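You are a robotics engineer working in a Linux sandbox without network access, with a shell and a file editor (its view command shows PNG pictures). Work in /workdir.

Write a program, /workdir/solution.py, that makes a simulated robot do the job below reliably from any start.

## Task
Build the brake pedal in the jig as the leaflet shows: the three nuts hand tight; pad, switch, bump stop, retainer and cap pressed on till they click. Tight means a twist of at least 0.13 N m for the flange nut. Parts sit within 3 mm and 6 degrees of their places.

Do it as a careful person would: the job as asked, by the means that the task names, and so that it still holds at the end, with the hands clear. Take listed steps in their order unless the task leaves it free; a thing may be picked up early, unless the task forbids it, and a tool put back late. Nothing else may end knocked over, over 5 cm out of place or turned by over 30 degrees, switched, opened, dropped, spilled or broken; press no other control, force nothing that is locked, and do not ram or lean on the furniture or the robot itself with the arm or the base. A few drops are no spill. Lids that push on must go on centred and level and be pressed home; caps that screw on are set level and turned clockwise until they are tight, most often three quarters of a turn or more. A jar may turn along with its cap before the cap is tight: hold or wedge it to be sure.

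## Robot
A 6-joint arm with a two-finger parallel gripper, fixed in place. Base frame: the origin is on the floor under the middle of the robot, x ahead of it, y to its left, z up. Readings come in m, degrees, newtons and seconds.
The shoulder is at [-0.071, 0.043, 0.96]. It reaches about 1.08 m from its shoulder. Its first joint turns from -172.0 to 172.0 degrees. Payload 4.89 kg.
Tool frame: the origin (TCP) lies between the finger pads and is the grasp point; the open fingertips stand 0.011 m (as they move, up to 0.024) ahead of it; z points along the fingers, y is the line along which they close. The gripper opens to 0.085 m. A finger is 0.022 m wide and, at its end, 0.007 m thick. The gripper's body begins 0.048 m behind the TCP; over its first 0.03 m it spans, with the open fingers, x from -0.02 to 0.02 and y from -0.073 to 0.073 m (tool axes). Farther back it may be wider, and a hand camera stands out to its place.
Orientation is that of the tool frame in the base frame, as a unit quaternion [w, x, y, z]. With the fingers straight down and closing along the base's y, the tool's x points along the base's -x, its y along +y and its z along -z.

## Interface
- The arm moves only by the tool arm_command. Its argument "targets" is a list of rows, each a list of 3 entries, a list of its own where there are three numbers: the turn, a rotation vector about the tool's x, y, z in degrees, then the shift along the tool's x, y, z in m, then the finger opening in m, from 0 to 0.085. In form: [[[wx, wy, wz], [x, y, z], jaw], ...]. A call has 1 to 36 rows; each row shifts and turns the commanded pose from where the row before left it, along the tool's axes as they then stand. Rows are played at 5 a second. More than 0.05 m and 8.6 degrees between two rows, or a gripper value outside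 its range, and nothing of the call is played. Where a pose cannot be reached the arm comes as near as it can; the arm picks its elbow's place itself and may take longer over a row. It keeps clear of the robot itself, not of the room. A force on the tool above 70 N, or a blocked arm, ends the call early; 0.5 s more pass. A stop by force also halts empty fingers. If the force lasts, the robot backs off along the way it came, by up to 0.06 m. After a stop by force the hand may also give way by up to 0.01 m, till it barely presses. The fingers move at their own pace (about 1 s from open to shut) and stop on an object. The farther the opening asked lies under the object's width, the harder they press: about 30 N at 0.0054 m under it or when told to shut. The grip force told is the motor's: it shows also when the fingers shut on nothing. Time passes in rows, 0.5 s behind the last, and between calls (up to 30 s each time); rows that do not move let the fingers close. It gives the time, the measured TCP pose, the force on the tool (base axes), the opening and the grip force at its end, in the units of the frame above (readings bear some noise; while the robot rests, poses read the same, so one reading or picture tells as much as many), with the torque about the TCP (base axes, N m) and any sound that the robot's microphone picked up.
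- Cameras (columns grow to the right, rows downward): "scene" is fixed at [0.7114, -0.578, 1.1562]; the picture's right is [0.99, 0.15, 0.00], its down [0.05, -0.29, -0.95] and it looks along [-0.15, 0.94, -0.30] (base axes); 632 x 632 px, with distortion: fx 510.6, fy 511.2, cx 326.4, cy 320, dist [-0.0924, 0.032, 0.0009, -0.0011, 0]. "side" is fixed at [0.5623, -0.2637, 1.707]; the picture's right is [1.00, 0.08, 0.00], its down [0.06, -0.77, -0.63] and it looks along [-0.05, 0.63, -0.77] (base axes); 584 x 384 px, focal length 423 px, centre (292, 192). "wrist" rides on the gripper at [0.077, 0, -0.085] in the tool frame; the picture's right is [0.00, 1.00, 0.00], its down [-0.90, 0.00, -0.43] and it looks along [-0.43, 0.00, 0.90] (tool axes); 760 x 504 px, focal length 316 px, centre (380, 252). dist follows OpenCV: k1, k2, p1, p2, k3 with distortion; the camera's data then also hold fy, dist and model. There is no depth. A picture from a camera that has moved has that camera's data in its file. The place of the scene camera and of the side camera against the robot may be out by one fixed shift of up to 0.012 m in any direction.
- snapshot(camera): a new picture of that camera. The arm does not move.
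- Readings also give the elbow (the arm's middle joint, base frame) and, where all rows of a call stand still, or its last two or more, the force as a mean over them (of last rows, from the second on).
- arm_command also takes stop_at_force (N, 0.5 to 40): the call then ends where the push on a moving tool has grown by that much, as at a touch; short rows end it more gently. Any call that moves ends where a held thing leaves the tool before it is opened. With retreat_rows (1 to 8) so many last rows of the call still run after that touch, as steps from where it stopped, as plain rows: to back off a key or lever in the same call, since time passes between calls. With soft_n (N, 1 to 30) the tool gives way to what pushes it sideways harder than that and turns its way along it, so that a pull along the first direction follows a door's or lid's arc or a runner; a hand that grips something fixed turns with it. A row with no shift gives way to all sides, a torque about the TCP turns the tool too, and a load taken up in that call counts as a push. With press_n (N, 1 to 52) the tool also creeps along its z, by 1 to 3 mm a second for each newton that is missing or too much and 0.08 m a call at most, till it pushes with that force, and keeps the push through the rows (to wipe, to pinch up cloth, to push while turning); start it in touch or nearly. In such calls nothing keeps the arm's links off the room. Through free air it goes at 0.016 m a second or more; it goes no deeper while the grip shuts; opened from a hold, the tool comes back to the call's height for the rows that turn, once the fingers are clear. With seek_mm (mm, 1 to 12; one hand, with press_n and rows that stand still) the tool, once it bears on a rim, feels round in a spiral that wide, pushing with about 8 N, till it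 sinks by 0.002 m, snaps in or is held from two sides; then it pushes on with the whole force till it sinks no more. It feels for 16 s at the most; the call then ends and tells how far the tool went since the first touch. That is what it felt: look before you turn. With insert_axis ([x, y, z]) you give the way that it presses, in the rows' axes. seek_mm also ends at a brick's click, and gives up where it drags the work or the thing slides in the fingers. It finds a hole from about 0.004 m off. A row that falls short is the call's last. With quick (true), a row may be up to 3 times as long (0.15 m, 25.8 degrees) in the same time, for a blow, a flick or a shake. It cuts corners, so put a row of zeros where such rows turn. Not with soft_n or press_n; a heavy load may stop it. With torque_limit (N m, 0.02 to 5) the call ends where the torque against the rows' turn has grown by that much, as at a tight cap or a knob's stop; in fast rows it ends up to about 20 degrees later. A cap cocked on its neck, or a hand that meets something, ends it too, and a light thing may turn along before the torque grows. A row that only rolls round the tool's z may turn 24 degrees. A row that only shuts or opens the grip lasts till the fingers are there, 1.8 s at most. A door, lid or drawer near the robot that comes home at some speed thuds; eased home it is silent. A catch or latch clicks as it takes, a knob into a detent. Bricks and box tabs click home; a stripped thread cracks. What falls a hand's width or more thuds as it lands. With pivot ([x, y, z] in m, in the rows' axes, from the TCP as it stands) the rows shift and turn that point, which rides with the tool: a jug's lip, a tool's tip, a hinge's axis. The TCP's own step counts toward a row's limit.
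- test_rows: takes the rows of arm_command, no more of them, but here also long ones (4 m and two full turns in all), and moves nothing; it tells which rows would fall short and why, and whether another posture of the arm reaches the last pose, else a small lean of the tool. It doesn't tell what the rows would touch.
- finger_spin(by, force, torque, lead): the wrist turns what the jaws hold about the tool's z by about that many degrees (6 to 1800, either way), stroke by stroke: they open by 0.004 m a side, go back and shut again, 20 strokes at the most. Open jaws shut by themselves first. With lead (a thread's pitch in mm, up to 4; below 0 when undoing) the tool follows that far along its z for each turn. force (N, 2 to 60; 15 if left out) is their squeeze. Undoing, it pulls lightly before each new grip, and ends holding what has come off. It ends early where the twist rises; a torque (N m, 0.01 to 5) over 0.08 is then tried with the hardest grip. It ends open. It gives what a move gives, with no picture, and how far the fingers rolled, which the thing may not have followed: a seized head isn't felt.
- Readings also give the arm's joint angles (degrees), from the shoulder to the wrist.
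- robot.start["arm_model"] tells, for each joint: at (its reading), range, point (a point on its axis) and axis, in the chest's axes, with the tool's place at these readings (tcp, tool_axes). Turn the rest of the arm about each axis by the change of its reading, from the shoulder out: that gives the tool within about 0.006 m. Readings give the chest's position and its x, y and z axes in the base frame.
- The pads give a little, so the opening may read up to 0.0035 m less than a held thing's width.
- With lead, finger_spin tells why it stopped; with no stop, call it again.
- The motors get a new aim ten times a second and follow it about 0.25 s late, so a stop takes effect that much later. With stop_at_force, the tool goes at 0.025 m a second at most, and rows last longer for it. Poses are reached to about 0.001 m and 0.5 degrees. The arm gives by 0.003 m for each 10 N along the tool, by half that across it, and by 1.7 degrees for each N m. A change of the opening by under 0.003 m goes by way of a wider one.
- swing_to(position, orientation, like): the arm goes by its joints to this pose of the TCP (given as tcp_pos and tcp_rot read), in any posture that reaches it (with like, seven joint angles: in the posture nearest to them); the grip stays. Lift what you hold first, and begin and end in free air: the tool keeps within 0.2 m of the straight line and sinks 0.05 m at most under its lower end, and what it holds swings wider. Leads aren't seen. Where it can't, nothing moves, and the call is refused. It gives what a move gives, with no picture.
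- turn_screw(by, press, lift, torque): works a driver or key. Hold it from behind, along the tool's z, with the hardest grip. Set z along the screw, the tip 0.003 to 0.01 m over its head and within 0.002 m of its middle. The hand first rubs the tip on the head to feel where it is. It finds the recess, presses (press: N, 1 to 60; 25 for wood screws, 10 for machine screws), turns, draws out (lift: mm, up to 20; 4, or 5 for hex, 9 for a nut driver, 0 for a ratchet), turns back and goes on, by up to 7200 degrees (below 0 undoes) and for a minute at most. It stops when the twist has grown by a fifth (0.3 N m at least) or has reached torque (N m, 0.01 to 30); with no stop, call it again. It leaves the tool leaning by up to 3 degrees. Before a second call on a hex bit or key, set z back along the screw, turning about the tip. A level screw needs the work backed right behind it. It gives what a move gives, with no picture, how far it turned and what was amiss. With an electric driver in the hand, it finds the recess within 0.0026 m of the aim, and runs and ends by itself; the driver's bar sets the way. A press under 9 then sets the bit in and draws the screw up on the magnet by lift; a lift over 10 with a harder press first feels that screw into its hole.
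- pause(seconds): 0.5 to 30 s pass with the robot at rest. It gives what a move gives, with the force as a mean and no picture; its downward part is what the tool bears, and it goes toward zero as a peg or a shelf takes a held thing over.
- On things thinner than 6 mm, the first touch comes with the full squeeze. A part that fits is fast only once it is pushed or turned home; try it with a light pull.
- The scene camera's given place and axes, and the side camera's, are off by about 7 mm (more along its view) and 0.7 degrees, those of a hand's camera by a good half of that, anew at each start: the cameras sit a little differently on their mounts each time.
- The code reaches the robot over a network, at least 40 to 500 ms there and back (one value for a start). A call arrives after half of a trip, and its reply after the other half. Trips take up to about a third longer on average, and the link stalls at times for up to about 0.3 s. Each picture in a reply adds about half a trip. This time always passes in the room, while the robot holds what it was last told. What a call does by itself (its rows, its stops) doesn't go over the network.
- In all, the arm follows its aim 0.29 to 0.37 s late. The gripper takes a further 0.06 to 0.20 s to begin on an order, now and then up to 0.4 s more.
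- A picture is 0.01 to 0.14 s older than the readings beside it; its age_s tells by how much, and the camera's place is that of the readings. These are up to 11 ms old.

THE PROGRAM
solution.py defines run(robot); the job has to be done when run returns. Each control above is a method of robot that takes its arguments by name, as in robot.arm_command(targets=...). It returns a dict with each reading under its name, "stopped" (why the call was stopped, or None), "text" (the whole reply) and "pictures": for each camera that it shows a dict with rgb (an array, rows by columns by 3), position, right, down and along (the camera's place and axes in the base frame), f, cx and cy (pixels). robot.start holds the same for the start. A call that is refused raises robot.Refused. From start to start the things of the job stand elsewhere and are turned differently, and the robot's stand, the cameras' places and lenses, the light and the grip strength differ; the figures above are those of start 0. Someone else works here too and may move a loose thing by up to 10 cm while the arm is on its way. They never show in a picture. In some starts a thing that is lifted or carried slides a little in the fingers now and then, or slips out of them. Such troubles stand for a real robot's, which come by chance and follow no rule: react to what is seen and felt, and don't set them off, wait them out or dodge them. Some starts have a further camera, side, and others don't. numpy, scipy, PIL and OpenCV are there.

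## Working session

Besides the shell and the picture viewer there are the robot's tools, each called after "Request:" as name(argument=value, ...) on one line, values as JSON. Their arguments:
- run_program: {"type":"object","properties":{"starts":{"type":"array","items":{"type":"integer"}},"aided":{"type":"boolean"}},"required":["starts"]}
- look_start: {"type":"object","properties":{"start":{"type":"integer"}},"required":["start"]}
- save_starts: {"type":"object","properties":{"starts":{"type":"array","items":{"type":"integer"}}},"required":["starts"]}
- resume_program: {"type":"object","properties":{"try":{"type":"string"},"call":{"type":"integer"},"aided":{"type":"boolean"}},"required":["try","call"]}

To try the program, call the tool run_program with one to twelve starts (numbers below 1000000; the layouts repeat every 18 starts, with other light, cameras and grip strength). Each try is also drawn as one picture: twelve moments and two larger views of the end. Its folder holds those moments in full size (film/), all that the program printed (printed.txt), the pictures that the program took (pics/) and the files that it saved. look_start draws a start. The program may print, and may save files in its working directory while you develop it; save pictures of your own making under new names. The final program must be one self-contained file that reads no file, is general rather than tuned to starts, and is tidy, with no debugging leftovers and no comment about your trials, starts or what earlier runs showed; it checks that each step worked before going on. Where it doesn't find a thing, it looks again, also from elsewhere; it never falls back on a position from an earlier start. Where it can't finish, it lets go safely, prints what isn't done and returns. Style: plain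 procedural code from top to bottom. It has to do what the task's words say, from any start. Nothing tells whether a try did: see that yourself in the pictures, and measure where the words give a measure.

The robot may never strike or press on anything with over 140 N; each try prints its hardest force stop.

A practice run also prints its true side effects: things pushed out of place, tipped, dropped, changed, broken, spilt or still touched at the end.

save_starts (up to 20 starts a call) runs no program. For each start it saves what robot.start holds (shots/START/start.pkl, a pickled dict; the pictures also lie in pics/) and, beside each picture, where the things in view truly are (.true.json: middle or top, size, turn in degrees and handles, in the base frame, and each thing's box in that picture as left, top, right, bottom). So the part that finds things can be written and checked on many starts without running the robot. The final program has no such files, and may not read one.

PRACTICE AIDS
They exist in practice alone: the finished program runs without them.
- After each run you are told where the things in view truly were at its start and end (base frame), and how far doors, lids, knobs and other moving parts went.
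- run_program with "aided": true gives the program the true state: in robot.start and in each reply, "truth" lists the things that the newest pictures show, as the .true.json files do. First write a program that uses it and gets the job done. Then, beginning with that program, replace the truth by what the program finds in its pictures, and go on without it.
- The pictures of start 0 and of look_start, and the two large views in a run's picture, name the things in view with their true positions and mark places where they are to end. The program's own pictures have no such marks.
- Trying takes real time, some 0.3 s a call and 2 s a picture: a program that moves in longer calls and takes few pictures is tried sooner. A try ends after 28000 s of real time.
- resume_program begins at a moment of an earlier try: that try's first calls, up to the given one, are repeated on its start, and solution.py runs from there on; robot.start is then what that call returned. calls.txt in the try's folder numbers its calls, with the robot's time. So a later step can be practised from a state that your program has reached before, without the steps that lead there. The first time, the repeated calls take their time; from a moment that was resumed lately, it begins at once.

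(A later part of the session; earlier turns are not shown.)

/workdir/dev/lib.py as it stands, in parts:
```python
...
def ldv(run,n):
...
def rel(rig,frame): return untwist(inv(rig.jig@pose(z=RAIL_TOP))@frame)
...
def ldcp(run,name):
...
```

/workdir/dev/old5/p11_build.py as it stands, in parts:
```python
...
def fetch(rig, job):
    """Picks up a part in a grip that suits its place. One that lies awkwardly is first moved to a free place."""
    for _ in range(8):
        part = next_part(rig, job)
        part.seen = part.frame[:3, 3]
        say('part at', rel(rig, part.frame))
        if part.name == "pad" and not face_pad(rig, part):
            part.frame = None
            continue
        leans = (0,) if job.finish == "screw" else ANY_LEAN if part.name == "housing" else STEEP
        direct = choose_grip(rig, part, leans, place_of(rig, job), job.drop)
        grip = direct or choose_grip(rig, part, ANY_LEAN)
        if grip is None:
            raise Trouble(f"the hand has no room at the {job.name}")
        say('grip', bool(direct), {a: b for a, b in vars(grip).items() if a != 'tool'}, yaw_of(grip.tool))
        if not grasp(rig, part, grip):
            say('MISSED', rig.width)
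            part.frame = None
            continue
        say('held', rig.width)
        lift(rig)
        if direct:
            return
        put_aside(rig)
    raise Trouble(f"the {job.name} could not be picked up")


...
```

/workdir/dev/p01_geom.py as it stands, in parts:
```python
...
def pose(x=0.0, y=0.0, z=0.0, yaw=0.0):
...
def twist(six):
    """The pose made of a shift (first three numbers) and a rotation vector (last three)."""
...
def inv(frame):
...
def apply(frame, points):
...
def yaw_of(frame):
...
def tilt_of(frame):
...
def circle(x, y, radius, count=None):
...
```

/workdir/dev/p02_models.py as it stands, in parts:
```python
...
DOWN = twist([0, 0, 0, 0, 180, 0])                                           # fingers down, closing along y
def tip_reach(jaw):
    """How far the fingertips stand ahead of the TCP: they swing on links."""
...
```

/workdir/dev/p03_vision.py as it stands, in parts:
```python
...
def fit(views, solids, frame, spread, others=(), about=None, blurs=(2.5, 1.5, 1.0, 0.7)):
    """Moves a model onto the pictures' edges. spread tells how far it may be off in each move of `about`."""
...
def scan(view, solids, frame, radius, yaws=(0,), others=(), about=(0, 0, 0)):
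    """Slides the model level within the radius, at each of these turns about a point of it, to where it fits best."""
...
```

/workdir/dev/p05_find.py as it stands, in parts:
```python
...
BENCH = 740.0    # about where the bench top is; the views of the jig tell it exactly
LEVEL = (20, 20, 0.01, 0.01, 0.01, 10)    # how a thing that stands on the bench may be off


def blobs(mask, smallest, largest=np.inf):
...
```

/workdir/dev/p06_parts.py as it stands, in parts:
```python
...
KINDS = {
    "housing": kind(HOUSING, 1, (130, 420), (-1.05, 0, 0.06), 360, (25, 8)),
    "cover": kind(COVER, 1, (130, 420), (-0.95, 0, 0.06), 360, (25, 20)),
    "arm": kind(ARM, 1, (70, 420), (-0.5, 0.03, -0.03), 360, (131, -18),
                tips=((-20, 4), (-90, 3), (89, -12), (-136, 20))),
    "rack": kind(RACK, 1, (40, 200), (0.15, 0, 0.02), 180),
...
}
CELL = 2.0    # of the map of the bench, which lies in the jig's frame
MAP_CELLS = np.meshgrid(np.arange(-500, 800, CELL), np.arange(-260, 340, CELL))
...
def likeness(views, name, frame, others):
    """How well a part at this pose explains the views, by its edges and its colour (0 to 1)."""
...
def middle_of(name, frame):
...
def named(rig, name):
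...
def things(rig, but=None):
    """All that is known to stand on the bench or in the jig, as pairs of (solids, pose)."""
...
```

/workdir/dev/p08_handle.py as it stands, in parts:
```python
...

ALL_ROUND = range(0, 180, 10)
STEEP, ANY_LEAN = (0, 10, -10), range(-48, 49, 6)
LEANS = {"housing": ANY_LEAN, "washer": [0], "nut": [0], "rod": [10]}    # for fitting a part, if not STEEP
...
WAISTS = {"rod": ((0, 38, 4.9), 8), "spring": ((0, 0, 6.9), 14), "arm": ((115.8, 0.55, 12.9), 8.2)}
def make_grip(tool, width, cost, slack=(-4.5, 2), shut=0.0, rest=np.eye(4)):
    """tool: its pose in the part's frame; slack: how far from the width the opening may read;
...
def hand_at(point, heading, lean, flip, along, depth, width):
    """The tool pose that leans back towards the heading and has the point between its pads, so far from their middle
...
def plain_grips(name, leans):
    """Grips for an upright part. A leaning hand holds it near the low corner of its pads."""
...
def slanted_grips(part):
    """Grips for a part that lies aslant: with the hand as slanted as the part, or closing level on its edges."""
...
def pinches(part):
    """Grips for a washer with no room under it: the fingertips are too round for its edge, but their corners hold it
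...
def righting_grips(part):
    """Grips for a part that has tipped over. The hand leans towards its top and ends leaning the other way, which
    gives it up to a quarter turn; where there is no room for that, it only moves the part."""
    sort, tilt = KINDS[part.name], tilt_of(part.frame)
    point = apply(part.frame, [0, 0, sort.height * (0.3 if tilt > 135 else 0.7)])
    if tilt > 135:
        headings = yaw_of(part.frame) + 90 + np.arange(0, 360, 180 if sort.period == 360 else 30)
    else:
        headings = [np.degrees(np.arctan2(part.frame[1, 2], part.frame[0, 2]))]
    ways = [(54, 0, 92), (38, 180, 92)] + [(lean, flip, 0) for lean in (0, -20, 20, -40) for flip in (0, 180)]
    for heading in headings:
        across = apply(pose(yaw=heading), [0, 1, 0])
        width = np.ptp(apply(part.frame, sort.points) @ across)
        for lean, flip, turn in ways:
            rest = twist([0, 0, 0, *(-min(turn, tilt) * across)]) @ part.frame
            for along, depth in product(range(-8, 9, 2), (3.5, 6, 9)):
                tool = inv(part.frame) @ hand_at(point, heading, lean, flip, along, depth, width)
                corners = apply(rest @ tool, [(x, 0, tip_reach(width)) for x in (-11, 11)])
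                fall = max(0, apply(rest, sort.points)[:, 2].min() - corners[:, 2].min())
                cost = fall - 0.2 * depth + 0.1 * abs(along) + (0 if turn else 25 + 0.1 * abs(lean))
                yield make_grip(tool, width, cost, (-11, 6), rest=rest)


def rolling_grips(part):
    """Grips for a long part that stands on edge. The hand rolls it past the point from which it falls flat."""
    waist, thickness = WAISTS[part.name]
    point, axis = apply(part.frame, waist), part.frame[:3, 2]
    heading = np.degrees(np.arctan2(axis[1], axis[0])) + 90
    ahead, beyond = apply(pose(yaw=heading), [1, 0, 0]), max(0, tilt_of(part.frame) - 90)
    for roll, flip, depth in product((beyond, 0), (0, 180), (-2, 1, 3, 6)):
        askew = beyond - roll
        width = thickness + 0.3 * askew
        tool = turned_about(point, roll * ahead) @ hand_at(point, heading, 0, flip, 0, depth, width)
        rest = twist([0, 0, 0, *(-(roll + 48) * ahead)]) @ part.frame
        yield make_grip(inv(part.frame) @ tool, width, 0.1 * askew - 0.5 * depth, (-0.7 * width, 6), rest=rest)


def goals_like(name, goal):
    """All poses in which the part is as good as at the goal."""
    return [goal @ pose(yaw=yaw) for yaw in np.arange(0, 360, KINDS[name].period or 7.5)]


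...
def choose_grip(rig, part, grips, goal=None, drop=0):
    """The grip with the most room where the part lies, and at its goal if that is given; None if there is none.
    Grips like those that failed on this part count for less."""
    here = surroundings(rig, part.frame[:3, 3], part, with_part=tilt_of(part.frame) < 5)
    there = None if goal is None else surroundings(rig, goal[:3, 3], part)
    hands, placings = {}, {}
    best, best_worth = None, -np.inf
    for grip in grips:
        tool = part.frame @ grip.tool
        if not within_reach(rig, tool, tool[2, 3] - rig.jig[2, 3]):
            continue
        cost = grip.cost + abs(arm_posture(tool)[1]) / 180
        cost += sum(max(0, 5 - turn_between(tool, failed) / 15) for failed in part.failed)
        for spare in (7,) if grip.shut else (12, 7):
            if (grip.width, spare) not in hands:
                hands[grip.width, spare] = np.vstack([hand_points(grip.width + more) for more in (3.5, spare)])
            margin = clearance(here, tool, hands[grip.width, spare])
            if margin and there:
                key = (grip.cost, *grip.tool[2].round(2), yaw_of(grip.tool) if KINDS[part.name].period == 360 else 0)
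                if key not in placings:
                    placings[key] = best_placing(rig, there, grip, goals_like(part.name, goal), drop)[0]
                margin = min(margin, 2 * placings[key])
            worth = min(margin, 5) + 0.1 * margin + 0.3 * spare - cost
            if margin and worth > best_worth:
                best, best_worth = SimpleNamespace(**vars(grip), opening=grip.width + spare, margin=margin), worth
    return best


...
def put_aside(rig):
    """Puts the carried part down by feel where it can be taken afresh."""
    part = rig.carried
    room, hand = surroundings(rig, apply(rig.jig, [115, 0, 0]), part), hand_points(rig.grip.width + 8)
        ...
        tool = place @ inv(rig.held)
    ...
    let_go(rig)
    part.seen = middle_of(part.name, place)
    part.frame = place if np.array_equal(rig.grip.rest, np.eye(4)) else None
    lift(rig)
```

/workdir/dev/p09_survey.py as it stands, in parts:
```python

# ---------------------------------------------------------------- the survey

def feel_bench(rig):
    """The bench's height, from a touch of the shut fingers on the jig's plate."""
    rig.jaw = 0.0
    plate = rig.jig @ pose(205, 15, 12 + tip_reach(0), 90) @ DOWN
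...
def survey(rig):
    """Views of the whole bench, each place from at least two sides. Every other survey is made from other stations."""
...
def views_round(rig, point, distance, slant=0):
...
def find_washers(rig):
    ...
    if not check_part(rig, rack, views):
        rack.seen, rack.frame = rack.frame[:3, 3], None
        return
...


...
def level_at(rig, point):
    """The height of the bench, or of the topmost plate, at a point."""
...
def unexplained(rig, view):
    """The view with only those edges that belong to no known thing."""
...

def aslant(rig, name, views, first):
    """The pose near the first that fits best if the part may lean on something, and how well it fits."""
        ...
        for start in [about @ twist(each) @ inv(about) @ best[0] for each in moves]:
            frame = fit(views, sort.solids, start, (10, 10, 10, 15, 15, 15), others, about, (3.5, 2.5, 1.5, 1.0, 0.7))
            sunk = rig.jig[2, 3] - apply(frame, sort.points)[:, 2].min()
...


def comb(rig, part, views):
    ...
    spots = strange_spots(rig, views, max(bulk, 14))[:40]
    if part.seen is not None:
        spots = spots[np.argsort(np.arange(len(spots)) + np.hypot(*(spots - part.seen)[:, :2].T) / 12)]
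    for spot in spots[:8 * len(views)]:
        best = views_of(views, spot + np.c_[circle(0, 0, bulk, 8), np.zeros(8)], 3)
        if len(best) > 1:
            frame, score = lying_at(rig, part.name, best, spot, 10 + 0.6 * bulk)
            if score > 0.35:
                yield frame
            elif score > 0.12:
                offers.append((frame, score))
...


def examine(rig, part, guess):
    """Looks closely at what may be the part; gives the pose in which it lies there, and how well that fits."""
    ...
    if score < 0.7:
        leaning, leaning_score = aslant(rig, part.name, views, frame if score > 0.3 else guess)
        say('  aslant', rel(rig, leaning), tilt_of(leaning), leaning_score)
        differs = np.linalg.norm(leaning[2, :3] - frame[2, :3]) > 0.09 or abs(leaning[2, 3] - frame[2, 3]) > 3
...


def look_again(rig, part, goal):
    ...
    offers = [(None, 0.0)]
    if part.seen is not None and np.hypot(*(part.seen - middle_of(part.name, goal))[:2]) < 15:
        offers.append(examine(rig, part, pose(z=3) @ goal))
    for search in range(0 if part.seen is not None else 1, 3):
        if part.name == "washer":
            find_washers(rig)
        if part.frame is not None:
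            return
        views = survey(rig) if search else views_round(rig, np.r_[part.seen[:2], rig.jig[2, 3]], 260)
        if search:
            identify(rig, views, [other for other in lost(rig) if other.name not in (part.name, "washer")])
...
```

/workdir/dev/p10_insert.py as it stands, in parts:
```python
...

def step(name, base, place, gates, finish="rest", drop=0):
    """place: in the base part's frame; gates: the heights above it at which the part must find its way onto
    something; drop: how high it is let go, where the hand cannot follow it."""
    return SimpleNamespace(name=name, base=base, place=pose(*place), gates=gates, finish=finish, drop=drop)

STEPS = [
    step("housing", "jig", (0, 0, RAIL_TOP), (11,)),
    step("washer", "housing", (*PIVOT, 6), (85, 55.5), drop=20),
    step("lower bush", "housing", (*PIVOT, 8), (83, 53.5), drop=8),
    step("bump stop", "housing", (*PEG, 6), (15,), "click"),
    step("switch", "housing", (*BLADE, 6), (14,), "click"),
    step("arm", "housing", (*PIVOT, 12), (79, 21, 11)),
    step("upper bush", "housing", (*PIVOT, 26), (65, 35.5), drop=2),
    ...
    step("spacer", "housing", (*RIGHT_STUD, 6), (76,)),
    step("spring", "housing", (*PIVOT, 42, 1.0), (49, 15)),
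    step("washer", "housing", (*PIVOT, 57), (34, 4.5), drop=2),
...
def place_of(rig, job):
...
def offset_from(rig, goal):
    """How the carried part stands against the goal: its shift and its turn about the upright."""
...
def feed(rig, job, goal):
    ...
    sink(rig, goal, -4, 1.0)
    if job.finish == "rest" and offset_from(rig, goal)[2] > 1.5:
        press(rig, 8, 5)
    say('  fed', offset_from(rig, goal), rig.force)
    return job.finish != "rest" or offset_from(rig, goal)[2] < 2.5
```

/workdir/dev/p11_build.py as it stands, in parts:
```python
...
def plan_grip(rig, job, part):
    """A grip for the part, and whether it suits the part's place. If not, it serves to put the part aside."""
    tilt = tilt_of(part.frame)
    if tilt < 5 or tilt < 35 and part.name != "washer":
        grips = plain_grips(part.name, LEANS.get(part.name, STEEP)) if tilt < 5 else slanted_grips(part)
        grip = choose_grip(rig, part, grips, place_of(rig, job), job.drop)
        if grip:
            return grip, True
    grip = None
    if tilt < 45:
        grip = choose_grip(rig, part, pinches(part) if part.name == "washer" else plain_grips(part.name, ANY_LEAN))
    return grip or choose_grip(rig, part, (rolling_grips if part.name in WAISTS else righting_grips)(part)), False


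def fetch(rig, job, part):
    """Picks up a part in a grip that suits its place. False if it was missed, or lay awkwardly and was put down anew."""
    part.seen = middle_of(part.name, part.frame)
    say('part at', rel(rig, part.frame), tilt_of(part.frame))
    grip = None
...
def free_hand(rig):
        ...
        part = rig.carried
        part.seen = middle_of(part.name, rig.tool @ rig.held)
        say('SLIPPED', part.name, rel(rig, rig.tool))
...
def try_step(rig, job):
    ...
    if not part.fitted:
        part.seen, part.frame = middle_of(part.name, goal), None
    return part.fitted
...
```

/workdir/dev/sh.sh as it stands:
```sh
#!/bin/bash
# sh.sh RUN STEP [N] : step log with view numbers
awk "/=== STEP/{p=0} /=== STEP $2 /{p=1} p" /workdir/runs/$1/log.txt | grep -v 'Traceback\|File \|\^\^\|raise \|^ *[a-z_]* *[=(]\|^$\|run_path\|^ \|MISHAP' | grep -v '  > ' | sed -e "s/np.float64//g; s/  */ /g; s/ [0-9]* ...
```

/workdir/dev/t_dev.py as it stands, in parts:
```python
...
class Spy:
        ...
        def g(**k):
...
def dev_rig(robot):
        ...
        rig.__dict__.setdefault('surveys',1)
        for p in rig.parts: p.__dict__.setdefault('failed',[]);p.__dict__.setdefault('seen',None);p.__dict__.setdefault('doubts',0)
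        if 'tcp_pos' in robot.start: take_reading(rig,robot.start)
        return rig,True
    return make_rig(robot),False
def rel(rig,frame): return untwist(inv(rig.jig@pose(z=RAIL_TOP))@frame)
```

```bash
cd /workdir/dev; cat > e30.py <<'E'
from lib import *
run='040_start46'
rig,n=ldcp(run,'slip80')
part=named(rig,'housing');part.doubts=0
last=pose(*[0,0,0])@rig.tool@rig.held
print(rel(rig,last),part.seen)
def propped(rig,name,views,last):
    sort,others,offers=KINDS[name],things(rig),[]
    centre=middle_of(name,last)
    level=level_at(rig,centre)
    first=pose(*centre[:2],level,yaw_of(last))@sort.rests[0][0]
    for k,view in enumerate(views[:2]):
      for height in (0,10,20,30):
        for tip in [(0,0),*circle(0,0,10,4)]:
            about=pose(*middle_of(name,first))
            start=about@twist([0,0,height,*tip,0])@inv(about)@first
            frame=scan(view,sort.solids,start,50,range(-28,29,4),about=sort.middle)
            about=pose(*middle_of(name,frame))
            frame=fit([view],sort.solids,frame,(10,10,10,15,15,15),others,about,(3.5,2.5))
            frame=fit(views,sort.solids,frame,(10,10,10,15,15,15),others,about,(3.5,2.5,1.5,1.0))
            s=likeness(views,name,frame,others)
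            offers.append((frame,s));print(k,height,np.round(tip),rel(rig,frame),round(s,2))
    return max(offers,key=lambda o:o[1])
for ns in ((30,31,32),(33,34,35)):
    V=[unexplained(rig,ldv(run,i)[0]) for i in ns]
    t=time.time();f,s=propped(rig,'housing',V,last);print('BEST',rel(rig,f),s,time.time()-t)
E
python e30.py
```

```text
[-0.39 -0.55 75.81  0.19  0.08  0.2 ] [376.44 504.4  861.44]
0 0 [0 0] [ 23.25 -18.07   3.71   7.54  -0.18   2.41] 0.68
0 0 [7. 7.] [ 23.25 -18.08   3.71   7.53  -0.19   2.4 ] 0.68
0 0 [-7.  7.] [-19.55 -14.09  -5.58 -11.1    4.67  -4.01] 0.08
0 0 [-7. -7.] [ 23.25 -18.08   3.71   7.54  -0.19   2.4 ] 0.68
0 0 [ 7. -7.] [ 23.25 -18.07   3.72   7.54  -0.19   2.41] 0.68
0 10 [0 0] [ 23.25 -18.07   3.72   7.54  -0.19   2.41] 0.68
0 10 [7. 7.] [ 23.25 -18.07   3.72   7.54  -0.18   2.41] 0.68
0 10 [-7.  7.] [ 23.64 -25.75   3.19   0.18  -0.07   2.4 ] 0.26
0 10 [-7. -7.] [ 23.25 -18.07   3.71   7.54  -0.18   2.41] 0.68
0 10 [ 7. -7.] [ 23.25 -18.08   3.72   7.54  -0.18   2.41] 0.68
0 20 [0 0] [ 23.25 -18.07   3.72   7.54  -0.19   2.41] 0.68
0 20 [7. 7.] [ 24.77 -18.36   6.98   7.35   5.74   2.49] 0.29
0 20 [-7.  7.] [ 23.34 -17.17   4.14  -7.73  -1.72  -0.33] 0.16
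0 20 [-7. -7.] [ 23.25 -18.07   3.71   7.54  -0.19   2.4 ] 0.68
0 20 [ 7. -7.] [ 23.25 -18.07   3.72   7.54  -0.19   2.4 ] 0.68
0 30 [0 0] [ 23.25 -18.07   3.72   7.54  -0.19   2.41] 0.68
0 30 [7. 7.] [ 23.25 -18.08   3.72   7.54  -0.19   2.4 ] 0.68
0 30 [-7.  7.] [ 21.19 -28.2   18.94  -8.02   1.31   1.38] 0.17
0 30 [-7. -7.] [ 23.25 -18.07   3.72   7.54  -0.19   2.4 ] 0.68
0 30 [ 7. -7.] [ 23.25 -18.07   3.72   7.54  -0.18   2.41] 0.68
1 0 [0 0] [ 23.25 -18.07   3.72   7.54  -0.19   2.41] 0.68
1 0 [7. 7.] [ 23.25 -18.07   3.72   7.54  -0.19   2.4 ] 0.68
1 0 [-7.  7.] [ 23.25 -18.08   3.71   7.54  -0.19   2.39] 0.68
1 0 [-7. -7.] [ 23.25 -18.08   3.72   7.54  -0.19   2.4 ] 0.68
1 0 [ 7. -7.] [ 23.25 -18.07   3.72   7.54  -0.19   2.4 ] 0.68
1 10 [0 0] [ 23.25 -18.07   3.72   7.54  -0.19   2.4 ] 0.68
1 10 [7. 7.] [ 23.25 -18.07   3.72   7.54  -0.18   2.4 ] 0.68
1 10 [-7.  7.] [ 23.26 -18.07   3.56   7.44  -0.21   2.38] 0.68
1 10 [-7. -7.] [ 23.25 -18.07   3.72   7.54  -0.19   2.4 ] 0.68
1 10 [ 7. -7.] [ 23.25 -18.07   3.72   7.54  -0.19   2.4 ] 0.68
1 20 [0 0] [ 23.25 -18.07   3.72   7.54  -0.18   2.4 ] 0.68
1 20 [7. 7.] [ 23.25 -18.07   3.72   7.54  -0.18   2.41] 0.68
1 20 [-7.  7.] [ 23.52 -18.31   1.26   2.58  -1.18   1.99] 0.33
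1 20 [-7. -7.] [ 23.25 -18.07   3.72   7.54  -0.19   2.4 ] 0.68
1 20 [ 7. -7.] [ 23.25 -18.07   3.72   7.54  -0.19   2.4 ] 0.68
1 30 [0 0] [ 23.25 -18.07   3.72   7.54  -0.18   2.41] 0.68
1 30 [7. 7.] [ 23.25 -18.07   3.72   7.54  -0.19   2.41] 0.68
1 30 [-7.  7.] [ 23.39 -23.55   6.97  -3.75  -1.29   1.38] 0.23
1 30 [-7. -7.] [ 23.25 -18.07   3.72   7.54  -0.19   2.4 ] 0.68
1 30 [ 7. -7.] [ 23.25 -18.07   3.72   7.54  -0.18   2.4 ] 0.68
BEST [ 23.25 -18.07   3.72   7.54  -0.19   2.4 ] 0.6831431721652264 19.702596426010132
0 0 [0 0] [ 23.46 -18.09   3.72   7.58  -0.19   2.43] 0.68
0 0 [7. 7.] [ 23.56 -18.14   3.53   7.24   0.27   2.43] 0.64
0 0 [-7.  7.] [ 23.49 -18.11   3.63   7.47  -0.06   2.43] 0.68
0 0 [-7. -7.] [ 23.46 -18.09   3.73   7.58  -0.19   2.44] 0.68
0 0 [ 7. -7.] [ 23.46 -18.09   3.73   7.58  -0.19   2.43] 0.68
0 10 [0 0] [ 23.46 -18.09   3.73   7.58  -0.19   2.43] 0.68
0 10 [7. 7.] [ 23.9  -17.22   4.31   5.03   1.53   1.4 ] 0.33
0 10 [-7.  7.] [ 24.49 -34.57  10.16 -10.65   0.37   2.75] 0.15
0 10 [-7. -7.] [ 23.46 -18.1    3.72   7.58  -0.19   2.44] 0.68
0 10 [ 7. -7.] [ 23.46 -18.09   3.72   7.59  -0.19   2.43] 0.68
0 20 [0 0] [ 23.46 -18.09   3.72   7.59  -0.19   2.43] 0.68
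0 20 [7. 7.] [ 23.46 -18.09   3.73   7.58  -0.19   2.43] 0.68
0 20 [-7.  7.] [ 24.8  -34.15  11.58  -9.61  -1.14   3.14] 0.14
0 20 [-7. -7.] [ 23.68 -17.87   1.85   3.24  -0.5    1.7 ] 0.3
0 20 [ 7. -7.] [ 23.46 -18.09   3.72   7.59  -0.2    2.43] 0.68
0 30 [0 0] [ 23.46 -18.09   3.73   7.59  -0.19   2.43] 0.68
0 30 [7. 7.] [ 23.47 -18.1    3.66   7.55  -0.16   2.43] 0.68
0 30 [-7.  7.] [ 24.45 -32.77  15.01  -8.33  -0.13   2.8 ] 0.17
0 30 [-7. -7.] [ 23.51 -18.64   3.34   2.55  -5.67   1.98] 0.25
0 30 [ 7. -7.] [ 23.46 -18.09   3.73   7.59  -0.19   2.43] 0.68
1 0 [0 0] [ 23.46 -18.09   3.72   7.58  -0.2    2.43] 0.68
1 0 [7. 7.] [ 23.61 -18.14   3.43   7.09   0.41   2.4 ] 0.61
1 0 [-7.  7.] [ 23.87 -17.69   2.96   4.16   1.27   1.82] 0.33
1 0 [-7. -7.] [ 21.4  -24.37  -5.17   3.2   -7.86  -5.13] 0.12
1 0 [ 7. -7.] [ 23.46 -18.09   3.72   7.59  -0.19   2.43] 0.68
1 10 [0 0] [ 23.46 -18.09   3.73   7.58  -0.19   2.43] 0.68
1 10 [7. 7.] [ 23.83 -17.79   3.16   4.93   1.17   1.85] 0.36
1 10 [-7.  7.] [ 23.98 -17.34   3.34   3.62   1.66   1.57] 0.32
1 10 [-7. -7.] [ 23.46 -18.1    3.72   7.57  -0.2    2.44] 0.68
1 10 [ 7. -7.] [ 23.46 -18.09   3.72   7.59  -0.19   2.43] 0.68
1 20 [0 0] [ 23.46 -18.09   3.72   7.58  -0.2    2.43] 0.68
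1 20 [7. 7.] [ 23.71 -18.16   1.57   3.57   1.21   2.22] 0.33
1 20 [-7.  7.] [ 22.84 -31.38  17.05 -13.73   1.41   1.7 ] 0.11
1 20 [-7. -7.] [ 22.8  -17.97   0.09   1.94  -3.13   2.91] 0.26
1 20 [ 7. -7.] [ 23.46 -18.09   3.72   7.59  -0.19   2.43] 0.68
1 30 [0 0] [ 17.9  -28.96  25.7    0.2    4.81  -1.93] 0.13
1 30 [7. 7.] [ 24.38 -23.23  18.97   5.74  10.33   4.96] 0.2
1 30 [-7.  7.] [ 22.15 -39.92  32.73 -14.02   3.19  -0.55] 0.09
1 30 [-7. -7.] [ 20.5  -31.77  19.86  -7.5   -7.61  -6.96] 0.1
1 30 [ 7. -7.] [ 23.46 -18.09   3.73   7.58  -0.19   2.43] 0.68
BEST [ 23.46 -18.09   3.73   7.59  -0.19   2.43] 0.6832570783391879 18.732016801834106
```

```bash
cd /workdir/dev; python vw.py 3 040_start47:63 040_start47:64 040_start49:93 040_start49:94 040_start49:92 040_start47:65; ./sh.sh 040_start45 5 40; ./sh.sh 040_start44 13 14
```

```text
[277] === STEP 5 arm
[277] part at [ -27.88 -117.9 -22. -0. 0. 1.32] 0.0
[277] grip True {width: 24, cost: 0.0, op: 36, margin: 3} -179.5 0.0
[285] held 24.2 21.0  <v 62>
[287] placing [-0.17 -0.49 12. 0. -0. -0.11]
[288] DROPPED arm [ 0.17 2.07 112.38 -0.1 -0.26 0.01]
[289] SLIPPED arm [115.81 2.69 141.21 -0.8 179.95 -0.17]
[292] CHECKPOINT slip292 call 292 clock 603.5
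[298] examined arm [-12.91 1.65 4.87 89.59 -6.79 5.26] 89.81 0.25  <v 63 64 65>
[298] aslant [ -2.5 -10.34 27.25 18.02 2.09 3.69] 18.13 0.17
[310] examined arm [284.73 18.99 23.61 -1.03 162.1 -62.37] 137.46 0.2  <v 66 67 68 69 70 71>
[310] aslant [ 16.13 -24.31 4.02 84.74 2.92 18.25] 84.33 0.2
[344] examined arm [724.46 223.49 -6.44 -67.67 70.57 -68.22] 90.05 0.14  <v 72 73 74 75 76 77 78 79 80 81 82 83 84 85 86 87 88>
[344] aslant [ 778.93 -44.99 31.07 -106.23 -90.75 53.99] 128.46 0.17
[350] examined arm [ -4.13 -29.4 -4.81 -20.38 1.62 13.39] 20.4 0.2  <v 89 90 91>
[350] aslant [ -3.94 -35.35 45.66 -50.45 11.96 18.41] 51.61 0.53
[356] examined arm [-705.51 43.13 11.61 -137.75 -1.66 8.44] 137.46 0.11  <v 92 93 94>
[356] aslant [-689.58 46.64 5.13 -106.03 -0.77 -6.02] 105.96 0.14
[356] part at [ -3.94 -35.35 45.66 -50.45 11.96 18.41] 51.61
[356] grip False {width: 8.2, cost: -3.0, op: 20.2, margin: 0.5} -23.22 0.0
[360] not held False 20.0 0.4  <v 95>
[362] MISSED
[374] examined arm [ 240.35 -13.06 4.87 0.02 -119.93 -119.25] 89.81 0.21  <v 96 97 98 99 100 101>
[374] aslant [ -3.66 -35.3 46.05 -50.43 11.91 18.36] 51.58 0.56
[374] part at [ -3.66 -35.3 46.05 -50.43 11.91 18.36] 51.58
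[374] grip False {width: 8.2, cost: -3.0, op: 20.2, margin: 0.5} 156.85 0.0
[377] not held False 19.9 0.3  <v 102>
[379] MISSED
[391] examined arm [ -0.03 -31.02 -4.81 -20.39 1.55 13.77] 20.4 0.2  <v 103 104 105 106 107 108>
[391] aslant [ -3.82 -35.32 45.76 -50.28 11.93 18.36] 51.44 0.55
[391] part at [ -3.82 -35.32 45.76 -50.28 11.93 18.36] 51.44
[391] grip False {width: 8.2, cost: -3.0, op: 20.2, margin: 0.5} -23.2 0.0
[395] not held False 20.7 0.7  <v 109>
[397] MISSED
[409] examined arm [ -6.65 -35. -4.81 -20.4 1.46 14.28] 20.4 0.19  <v 110 111 112 113 114 115>
[409] aslant [ 252.74 5.81 5.9 -2.12 -87.81 -145.22] 62.06 0.2
[437] examined arm [ 0.72 -28.96 -4.81 -20.38 1.62 13.36] 20.4 0.22  <v 116 117 118 119 120 121 122 123 124 125 126 127 128 129>
[437] aslant [ -3.95 -35.19 45.85 -50.38 11.9 18.33] 51.52 0.55
[443] examined arm [337.21 311.2 -7.13 90.11 4.01 16.07] 89.81 0.07  <v 130 131 132>
[443] aslant [ 324.88 260.97 39.98 -157.38 -13.57 13.2 ] 156.51 0.12
[789] === STEP 13 washer
[789] part at [ 420.16 -152.57 -10. -0. -0. -179.93] 0.0
[789] grip True {width: 25.8, cost: 0.0, op: 37.8, margin: 8} 90.0 0.0
[794] held 26.0 37.4  <v 221>
[796] placing [ 0.19 -0.6 56.99 0. 0. -172.51]
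[797] DROPPED washer [ 124.85 -5.78 111.2 0.03 0.71 -174.39]
[798] SLIPPED washer [ 124.98 -5.89 132.51 -133.15 120.71 0.37]
[801] CHECKPOINT slip801 call 801 clock 2142.3
[819] examined washer [221.43 62.5 2.87 -69.11 69.39 69.11] 90.0 0.19  <v 222 223 224 225 226 227 228 229 230>
[819] aslant [228.85 58.04 -10.04 -16.12 25.09 35.47] 29.33 0.14
[825] examined washer [ 60.97 220.75 -22. -0. 0. 45.05] 0.0 0.0  <v 231 232 233>
[825] aslant [ 59.91 220.29 -8.99 -119.53 2.63 102.99] 96.06 0.13
[831] examined washer [ 53.05 220.91 -22. -0. 0. 45.05] 0.0 0.0  <v 234 235 236>
[831] aslant [ 56.97 219.19 -9.14 122.26 -13.91 -127.98] 87.72 0.12
```

View /workdir/m.png

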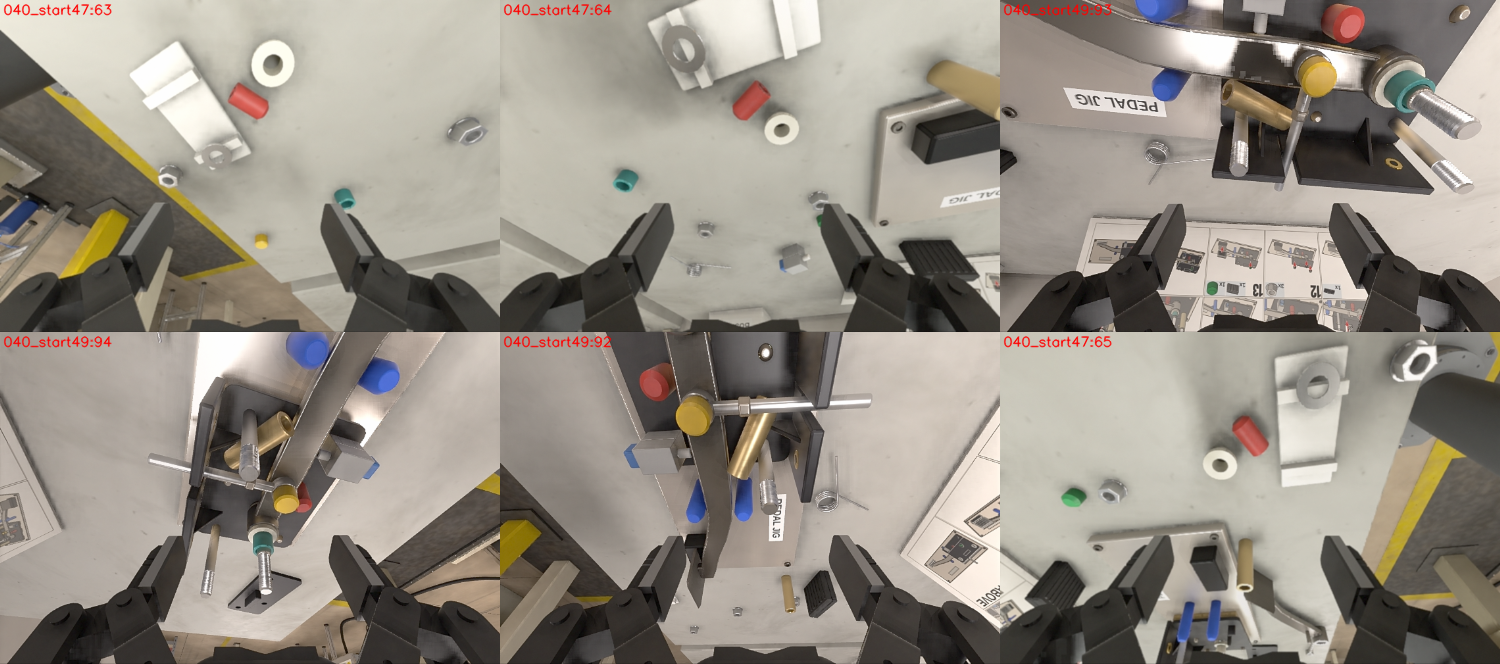

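```bash
cd /workdir/dev; python - <<'E'
import glob,re
for d in sorted(glob.glob('/workdir/runs/0[34]*_start*')):
    try:t=open(d+'/log.txt').read().splitlines()
    except: continue
    if not any('=== STEP 0' in l for l in t): continue
    out=[];lifts=0
    for i,l in enumerate(t):
        if '] held ' in l and 'moved' not in l: lifts+=1
        if 'SLIPPED' in l and not any('DROPPED' in x for x in t[max(0,i-14):i]):
            m=re.search(r'SLIPPED ([a-z ]+) \[(.*?)\]',l);p=[float(x) for x in m[2].split()[:3]]
            out.append(f'{m[1]}#{lifts}({p[0]:.0f},{p[1]:.0f},{p[2]:.0f})')
    if out: print(d[-11:],lifts,' '.join(out))
E
```

```text
Traceback (most recent call last):
  File "<stdin>", line 10, in <module>
TypeError: 'NoneType' object is not subscriptable
```

```bash
cd /workdir/dev; python - <<'E'
import glob,re
n=0
for d in sorted(glob.glob('/workdir/runs/0[34]*_start*')):
    try:t=open(d+'/log.txt').read().splitlines()
    except: continue
    if not any('=== STEP 0' in l for l in t): continue
    out=[];lifts=0;n+=1
    for i,l in enumerate(t):
        if '] held ' in l and 'moved' not in l: lifts+=1
        if 'SLIPPED' in l and not any('DROPPED' in x for x in t[max(0,i-14):i]):
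            m=re.search(r'SLIPPED ([a-z ]+) \[(.*?)\]',l)
            if not m: out.append(l[-20:]);continue
            p=[float(x) for x in m[2].split()[:3]]
            out.append(f'{m[1]}#{lifts}({p[0]:.0f},{p[1]:.0f},{p[2]:.0f})')
    if out: print(d[-11:],lifts,' '.join(out))
print(n)
E
```

```text
031_start12 8  3.3  175.53  -2.13]
031_start14 23 .98  143.9    -0.33]
/031_start6 4 .76  127.35    0.21]
/031_start8 22 86.   157.98  -0.5 ]
034_start20 36 housing#1(23,67,95) sleeve#14(-37,144,130)
034_start26 26 washer#3(387,-157,131) washer#4(361,-152,20) washer#5(273,-131,13) rod#19(-184,-131,29)
034_start28 35 washer#22(360,-114,13)
037_start40 21 lower bush#3(0,-0,141)
037_start43 27 arm#6(65,-112,25) washer#15(417,-149,47)
040_start46 2 housing#1(-124,58,161) housing#2(24,64,109)
040_start47 8 housing#1(-187,101,159) bump stop#6(457,-67,140) bump stop#8(460,-48,142)
040_start50 25 retainer#17(-102,-129,64)
040_start54 11 arm#8(59,-111,33) arm#10(114,4,93) arm#11(114,3,47)
46
```

```bash
cd /workdir/dev; python - <<'E'
import re
def sub(f,a,b,n=1):
    s=open(f).read();assert s.count(a)>=1,(f,a);assert n==0 or s.count(a)==n,(f,a,s.count(a));open(f,'w').write(s.replace(a,b))

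# --- seat tolerance per step
sub('p10_insert.py','''def step(name, base, place, gates, finish="rest", drop=0):
    """place: in the base part's frame; gates: the heights above it at which the part must find its way onto
    something; drop: how high it is let go, where the hand cannot follow it."""
    return SimpleNamespace(name=name, base=base, place=pose(*place), gates=gates, finish=finish, drop=drop)''',
'''def step(name, base, place, gates, finish="rest", drop=0, short=2.5):
    """place: in the base part's frame; gates: the heights above it at which the part must find its way onto
    something; drop: how high it is let go, where the hand cannot follow it; short: how high it may come to bear."""
    return SimpleNamespace(name=name, base=base, place=pose(*place), gates=gates, finish=finish, drop=drop, short=short)''')
sub('p10_insert.py','(79, 21, 11)),','(79, 21, 11), short=7.5),')
sub('p10_insert.py','(49, 15)),','(49, 15), short=1.0),')
sub('p10_insert.py','offset_from(rig, goal)[2] > 1.5:\n        press','offset_from(rig, goal)[2] > min(1.5, job.short):\n        press')
sub('p10_insert.py','offset_from(rig, goal)[2] < 2.5\n','offset_from(rig, goal)[2] < job.short\n')

# --- grips
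sub('p08_handle.py','''    gives it up to a quarter turn; where there is no room for that, it only moves the part."""''','''    gives it up to a quarter turn."""''')
sub('p08_handle.py','''    ways = [(54, 0, 92), (38, 180, 92)] + [(lean, flip, 0) for lean in (0, -20, 20, -40) for flip in (0, 180)]
    for heading in headings:
        across = apply(pose(yaw=heading), [0, 1, 0])
        width = np.ptp(apply(part.frame, sort.points) @ across)
        for lean, flip, turn in ways:
            rest = twist([0, 0, 0, *(-min(turn, tilt) * across)]) @ part.frame
            for along, depth in product(range(-8, 9, 2), (3.5, 6, 9)):
                tool = inv(part.frame) @ hand_at(point, heading, lean, flip, along, depth, width)
                corners = apply(rest @ tool, [(x, 0, tip_reach(width)) for x in (-11, 11)])
                fall = max(0, apply(rest, sort.points)[:, 2].min() - corners[:, 2].min())
                cost = fall - 0.2 * depth + 0.1 * abs(along) + (0 if turn else 25 + 0.1 * abs(lean))
                yield make_grip(tool, width, cost, (-11, 6), rest=rest)
''','''    for heading in headings:
        across = apply(pose(yaw=heading), [0, 1, 0])
        width = np.ptp(apply(part.frame, sort.points) @ across)
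        rest = twist([0, 0, 0, *(-min(92, tilt) * across)]) @ part.frame
        for (lean, flip), along, depth in product(((54, 0), (38, 180)), range(-8, 9, 2), (3.5, 6, 9)):
            tool = inv(part.frame) @ hand_at(point, heading, lean, flip, along, depth, width)
            corners = apply(rest @ tool, [(x, 0, tip_reach(width)) for x in (-11, 11)])
            fall = max(0, apply(rest, sort.points)[:, 2].min() - corners[:, 2].min())
            yield make_grip(tool, width, fall - 0.2 * depth + 0.1 * abs(along), (-11, 6), rest=rest)


def shifting_grips(part):
    """Grips that only take a small part out of a tight spot: across it or end to end, where the pads close squarely."""
    sort, tilt = KINDS[part.name], tilt_of(part.frame)
    if 45 < tilt < 135:
        axis = np.degrees(np.arctan2(part.frame[1, 2], part.frame[0, 2]))
        lines = [(axis, share) for share in (0.15, 0.3, 0.5, 0.7, 0.85)] + [(axis + 90, 0.5)] * (abs(tilt - 90) < 15)
    else:
        turns = range(0, 180, {0: 20, 60: 60}.get(sort.period, 90))
        lines = product(yaw_of(part.frame) + np.array(turns), (0.5, 0.8) if tilt < 90 else (0.5, 0.2))
    for heading, share in lines:
        point = apply(part.frame, [0, 0, share * sort.height])
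        width = np.ptp(apply(pose(yaw=-heading) @ part.frame, sort.points)[:, 1])
        for lean, flip, along, depth in product(range(-40, 41, 20), (0, 180), range(-8, 9, 4), (3, 6)):
            cost = 25 + 0.1 * (abs(lean) + abs(along)) - 0.3 * depth + 4 * abs(share - 0.5)
            yield make_grip(inv(part.frame) @ hand_at(point, heading, lean, flip, along, depth, width), width, cost,
                            (-11, 6), rest=part.frame)
''')
sub('p08_handle.py','''    ahead, beyond = apply(pose(yaw=heading), [1, 0, 0]), max(0, tilt_of(part.frame) - 90)
    for roll, flip, depth in product((beyond, 0), (0, 180), (-2, 1, 3, 6)):
        askew = beyond - roll
''','''    ahead, beyond = apply(pose(yaw=heading), [1, 0, 0]), tilt_of(part.frame) - 90
    for roll, flip, depth in product((beyond, 0), (0, 180), (-2, 1, 3, 6)):
        askew = abs(beyond - roll)
''')
sub('p08_handle.py','with_part=tilt_of(part.frame) < 5)','with_part=tilt_of(part.frame) < UPRIGHT_WITHIN)')
sub('p08_handle.py','ALL_ROUND = range(0, 180, 10)\n','UPRIGHT_WITHIN = 2.5\nALL_ROUND = range(0, 180, 10)\n')
sub('p11_build.py','''    if tilt < 5 or tilt < 35 and part.name != "washer":
        grips = plain_grips(part.name, LEANS.get(part.name, STEEP)) if tilt < 5 else slanted_grips(part)
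        grip = choose_grip(rig, part, grips, place_of(rig, job), job.drop)
        if grip:
            return grip, True
    grip = None
    if tilt < 45:
        grip = choose_grip(rig, part, pinches(part) if part.name == "washer" else plain_grips(part.name, ANY_LEAN))
    return grip or choose_grip(rig, part, (rolling_grips if part.name in WAISTS else righting_grips)(part)), False
''','''    if tilt < (5 if part.name == "washer" else 35):
        grips = plain_grips(part.name, LEANS.get(part.name, STEEP)) if tilt < UPRIGHT_WITHIN else slanted_grips(part)
        grip = choose_grip(rig, part, grips, place_of(rig, job), job.drop)
        if grip:
            return grip, True
    if tilt < 45:
        grips = [*(pinches(part) if part.name == "washer" else plain_grips(part.name, ANY_LEAN))]
    else:
        grips = [*rolling_grips(part)] if part.name in WAISTS else []
    if part.name not in ("housing", "cover", *WAISTS):
        grips += [*righting_grips(part)] * (tilt >= 45) + [*shifting_grips(part)]
    return choose_grip(rig, part, grips), False
''')

# --- last pose instead of last place; sweep for large parts
sub('p08_handle.py','    part.seen = middle_of(part.name, place)\n','    part.seen = place\n')
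sub('p09_survey.py','rack.seen, rack.frame = rack.frame[:3, 3], None','rack.seen, rack.frame = rack.frame, None')
sub('p09_survey.py','''        spots = spots[np.argsort(np.arange(len(spots)) + np.hypot(*(spots - part.seen)[:, :2].T) / 12)]''',
'''        apart = np.hypot(*(spots - middle_of(part.name, part.seen))[:, :2].T)
        spots = spots[np.argsort(np.arange(len(spots)) + apart / 12)]''')
sub('p09_survey.py','''def aslant(rig, name, views, first):''','''def propped_up(rig, name, views, guess):
    """A rough pose for a large part that may lie on top of other things, from a sweep over heights, tilts and turns."""
    sort, others, offers = KINDS[name], things(rig), []
    about = pose(*middle_of(name, guess))
    for k, (height, tip) in enumerate(product((0, 12, 25, 45, 70), [(0, 0), *circle(0, 0, 14, 4)])):
        view = views[k % 2]
        frame = about @ twist([0, 0, height, *tip, 0]) @ inv(about) @ guess
        frame = scan(view, sort.solids, frame, 50, range(-28, 29, 4), about=sort.middle)
        for seen_in, blurs in (([view], (3.5, 2.5)), (views, (3.5, 2.5, 1.5, 1.0))):
            frame = fit(seen_in, sort.solids, frame, ASLANT, others, pose(*middle_of(name, frame)), blurs)
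        offers.append((frame, likeness(views, name, frame, others)))
        if offers[-1][1] > 0.5:
            break
    return max(offers, key=lambda offer: offer[1])[0]


def aslant(rig, name, views, first):''')
sub('p09_survey.py','fit(views, sort.solids, start, (10, 10, 10, 15, 15, 15), others,','fit(views, sort.solids, start, ASLANT, others,')
sub('p05_find.py','''may be off
''','''may be off
ASLANT = (10, 10, 10, 15, 15, 15)         # and one that leans on something
''')
sub('p09_survey.py','''        leaning, leaning_score = aslant(rig, part.name, views, frame if score > 0.3 else guess)
''','''        first = frame if score > 0.3 else propped_up(rig, part.name, views, guess) if span > LARGE else guess
        leaning, leaning_score = aslant(rig, part.name, views, first)
''')
sub('p09_survey.py','''    if part.seen is not None and np.hypot(*(part.seen - middle_of(part.name, goal))[:2]) < 15:
        offers.append(examine(rig, part, pose(z=3) @ goal))
    for search in range(0 if part.seen is not None else 1, 3):
''','''    if part.seen is not None:
        last = middle_of(part.name, part.seen)
        if np.hypot(*(last - middle_of(part.name, goal))[:2]) < 15:
            offers.append(examine(rig, part, pose(z=3) @ goal))
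        elif KINDS[part.name].span > LARGE:
            below = level_at(rig, last) - apply(part.seen, KINDS[part.name].points)[:, 2].min()
            offers.append(examine(rig, part, pose(z=below) @ part.seen))
    for search in range(0 if part.seen is not None else 1, 3):
''')
sub('p09_survey.py','''        if part.frame is not None:
            return
        views = survey(rig) if search else views_round(rig, np.r_[part.seen[:2], rig.jig[2, 3]], 260)
''','''        if part.frame is not None:
            return
        views = survey(rig) if search else views_round(rig, np.r_[last[:2], rig.jig[2, 3]], 260)
''')
sub('p09_survey.py','''# ---------------------------------------------------------------- the survey
''','''# ---------------------------------------------------------------- the survey

LARGE = 50    # a part that reaches farther than this from its middle is a large one

''')
sub('p11_build.py','    part.seen = middle_of(part.name, part.frame)\n','    part.seen = part.frame\n')
sub('p11_build.py','part.seen = middle_of(part.name, rig.tool @ rig.held)','part.seen = rig.tool @ rig.held')
sub('p11_build.py','part.seen, part.frame = middle_of(part.name, goal), None','part.seen, part.frame = goal, None')
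sub('t_dev.py',"        if 'tcp_pos' in robot.start","""        for p in rig.parts:
            if p.seen is not None and np.ndim(p.seen)==1:
                p.seen=pose(*(p.seen-middle_of(p.name,rig.tool@rig.held)))@rig.tool@rig.held
        if 'tcp_pos' in robot.start""")
E
grep -n "seen\b" p*.py | grep -v "seen_edges\|seen, votes\|seen +=" | cut -c1-170; python - <<'E'
from lib import *
for k,v in KINDS.items(): print(k,round(v.span),end='; ')
E
```

```text
p01_geom.py:174:    """All edge points of a model and their directions, as seen from the eye (in the model's frame)."""
p05_find.py:68:        seen = scan(view, JIG, rig.jig, 16, (-2, -1, 0, 1, 2))
p05_find.py:69:        seen = fit([view], JIG, seen, (10, 10, 10, 2, 2, 2), blurs=(3.5, 2.5, 1.5, 1.0, 0.7, 0.7))
p05_find.py:70:        if agreement([view], JIG, seen)[0] > 0.3:
p05_find.py:73:            targets.append((apply(inv(seen), points[::8]), pixels[::8]))
p05_find.py:76:        raise Trouble("the jig was not seen well enough")
p06_parts.py:83:    busy = (seen > 1) & (votes > 0.6 * seen)
p06_parts.py:85:    for cells in blobs(cv2.erode(((seen > 1) & (votes == 0)).astype(np.uint8), np.ones((3, 3), np.uint8)), 1500):
p08_handle.py:303:    part.seen = place
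p09_survey.py:79:        rack.seen, rack.frame = rack.frame, None
p09_survey.py:142:    density = ndimage.gaussian_filter(votes / np.maximum(seen, 2) * (y > BENCH_FRONT), size / CELL / 2)
p09_survey.py:202:    if part.seen is not None:
p09_survey.py:203:        apart = np.hypot(*(spots - middle_of(part.name, part.seen))[:, :2].T)
p09_survey.py:237:    if part.seen is not None:
p09_survey.py:238:        last = middle_of(part.name, part.seen)
p09_survey.py:242:            below = level_at(rig, last) - apply(part.seen, KINDS[part.name].points)[:, 2].min()
p09_survey.py:243:            offers.append(examine(rig, part, pose(z=below) @ part.seen))
p09_survey.py:244:    for search in range(0 if part.seen is not None else 1, 3):
p09_survey.py:270:    rig.parts = [SimpleNamespace(name=name, frame=None, seen=None, fitted=False, failed=[], doubts=0)
p10_insert.py:76:    """Looks at the carried part over its goal: corrects how it is held and gives the goal as it is seen.
p10_insert.py:93:        seen = fit([view], ARM, shift @ arm.frame, (0.3, 0.3, 0.05, 0.02, 0.02, 1.5), others)
p10_insert.py:94:        say('  arm moved', untwist(inv(shift @ arm.frame) @ seen), agreement([view], ARM, seen, others))
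p10_insert.py:95:        shift, arm.frame = seen @ inv(arm.frame), inv(shift) @ seen
p11_build.py:53:    part.seen = part.frame
p11_build.py:144:        seen = fit(views, solids, goal, (1, 1, 1, 1, 1, 2), others)
p11_build.py:145:        say('IN PLACE', part.name, untwist(inv(goal) @ seen), agreement(views, solids, seen, others))
p11_build.py:146:        return np.linalg.norm(seen[:3, 3] - goal[:3, 3]) < 3 and agreement(views, solids, seen, others)[0] > 0.3
p11_build.py:172:        part.seen = rig.tool @ rig.held
p11_build.py:200:        part.seen, part.frame = goal, None
housing 100; cover 86; arm 148; rack 54; rod 55; pad 35; switch 24; spring 61; spacer 8; bump stop 8; retainer 9; sleeve 9; cap 8; lower bush 13; upper bush 13; nut 11; washer 13; 
```

```bash
cd /workdir/dev; ./sh.sh 040_start50 14 14; cat > e31.py <<'E'
from lib import *
def t(run,cp,k,r):
    rig,n=ldcp(run,cp);job=STEPS[k]
    part=[p for p in rig.parts if p.name==job.name and p.frame is None][0]
    part.frame=rig.jig@pose(z=22)@twist(r)
    t0=time.time();g,s=plan_grip(rig,job,part)
    if g is None: print(run,'NONE');return
    T=part.frame@g.tool
    print(run,job.name,s,{a:np.round(b,1) for a,b in vars(g).items() if a not in('tool','rest')},'tool',rel(rig,T)[:3],'lean',round(tilt_of(T@DOWN)),'in part',g.tool[:3,3],g.tool[:3,1],round(time.time()-t0,1))
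t('040_start47','slip232',3,[382.37,-117.98,-14.09,-23.15,87.82,23.14])
t('040_start49','slip489',10,[99.,17.96,33.24,-129.42,15.42,84.52])
t('040_start45','slip292',5,[-3.94,-35.35,45.66,-50.45,11.96,18.41])
E
python e31.py
```

```text
[914] === STEP 14 cover
[914] part at [-199.29 -35.14 -22. 0. -0. 15.7 ] 0.0
[914] grip True {width: 12, cost: 0.0, op: 24, margin: 8} -0.0 0.0
[923] held 11.8 22.8  <v 170>
[925] placing [ 0.12 -0.14 61.03 0. -0. -0.02]
[926] DROPPED cover [-46.72 -3.17 108.68 0.19 0.28 4.17]
[927] SLIPPED cover [ -25.1 37.58 139.81 -179.65 -6.53 0.54]
[930] CHECKPOINT slip930 call 930 clock 1842.1
[942] examined cover [-163.55 -8.68 -22. -0. 0. 21.38] 0.0 0.4  <v 171 172 173 174 175 176>
[942] aslant [-163.52 -8.96 -16.84 -0.82 -4.12 20.93] 4.18 0.68
[942] part at [-163.52 -8.96 -16.84 -0.82 -4.12 20.93] 4.18
ValueError: cannot convert float NaN to integerTraceback (most recent call last):
  File "/workdir/dev/e31.py", line 10, in <module>
    t('040_start47','slip232',3,[382.37,-117.98,-14.09,-23.15,87.82,23.14])
    ~^^^^^^^^^^^^^^^^^^^^^^^^^^^^^^^^^^^^^^^^^^^^^^^^^^^^^^^^^^^^^^^^^^^^^^
  File "/workdir/dev/e31.py", line 6, in t
    t0=time.time();g,s=plan_grip(rig,job,part)
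                       ~~~~~~~~~^^^^^^^^^^^^^^
  File "/workdir/dev/p11_build.py", line 47, in plan_grip
    grips += [*righting_grips(part)] * (tilt >= 45) + [*shifting_grips(part)]
             ~~~~~~~~~~~~~~~~~~~~~~~~^~~~~~~~~~~~~~
TypeError: can't multiply sequence by non-int of type 'numpy.bool'
```

```bash
cd /workdir/dev; cat > ed.py <<'E'
def sub(f,a,b,n=1):
    s=open(f).read();assert s.count(a)>=1,(f,a);assert n==0 or s.count(a)==n,(f,a,s.count(a));open(f,'w').write(s.replace(a,b))
E
python - <<'E'
from ed import sub
sub('p11_build.py','''    if tilt < 45:
        grips = [*(pinches(part) if part.name == "washer" else plain_grips(part.name, ANY_LEAN))]
    else:
        grips = [*rolling_grips(part)] if part.name in WAISTS else []
    if part.name not in ("housing", "cover", *WAISTS):
        grips += [*righting_grips(part)] * (tilt >= 45) + [*shifting_grips(part)]
    return choose_grip(rig, part, grips), False
''','''    return choose_grip(rig, part, other_grips(part)), False
''')
sub('p08_handle.py','''def goals_like(name, goal):''','''def other_grips(part):
    """The grips with which a part can be put aside when none suits its place."""
    small = KINDS[part.name].span < LARGE
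    if tilt_of(part.frame) < 45:
        yield from pinches(part) if part.name == "washer" else plain_grips(part.name, ANY_LEAN)
    elif small or part.name in WAISTS:
        yield from righting_grips(part) if small else rolling_grips(part)
    if small:
        yield from shifting_grips(part)


def goals_like(name, goal):''')
sub('p09_survey.py','''LARGE = 50    # a part that reaches farther than this from its middle is a large one

''','')
sub('p06_parts.py','''CELL = 2.0    # of''','''LARGE = 50    # a part that reaches farther than this from its middle is a large one
CELL = 2.0    # of''')
E
echo "t('040_start50','slip930',14,[-163.52,-8.96,-16.84,-0.82,-4.12,20.93])" >> e31.py; python e31.py
```

```text
Traceback (most recent call last):
  File "/workdir/dev/e31.py", line 10, in <module>
    t('040_start47','slip232',3,[382.37,-117.98,-14.09,-23.15,87.82,23.14])
    ~^^^^^^^^^^^^^^^^^^^^^^^^^^^^^^^^^^^^^^^^^^^^^^^^^^^^^^^^^^^^^^^^^^^^^^
  File "/workdir/dev/e31.py", line 6, in t
    t0=time.time();g,s=plan_grip(rig,job,part)
                       ~~~~~~~~~^^^^^^^^^^^^^^
  File "/workdir/dev/p11_build.py", line 42, in plan_grip
    return choose_grip(rig, part, other_grips(part)), False
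           ~~~~~~~~~~~^^^^^^^^^^^^^^^^^^^^^^^^^^^^^^
  File "/workdir/dev/p08_handle.py", line 174, in choose_grip
    for grip in grips:
                ^^^^^
  File "/workdir/dev/p08_handle.py", line 140, in other_grips
    yield from shifting_grips(part)
  File "/workdir/dev/p08_handle.py", line 105, in shifting_grips
    lines = [(axis, share) for share in (0.15, 0.3, 0.5, 0.7, 0.85)] + [(axis + 90, 0.5)] * (abs(tilt - 90) < 15)
                                                                       ~~~~~~~~~~~~~~~~~~~^~~~~~~~~~~~~~~~~~~~~~~
TypeError: can't multiply sequence by non-int of type 'numpy.bool'
```

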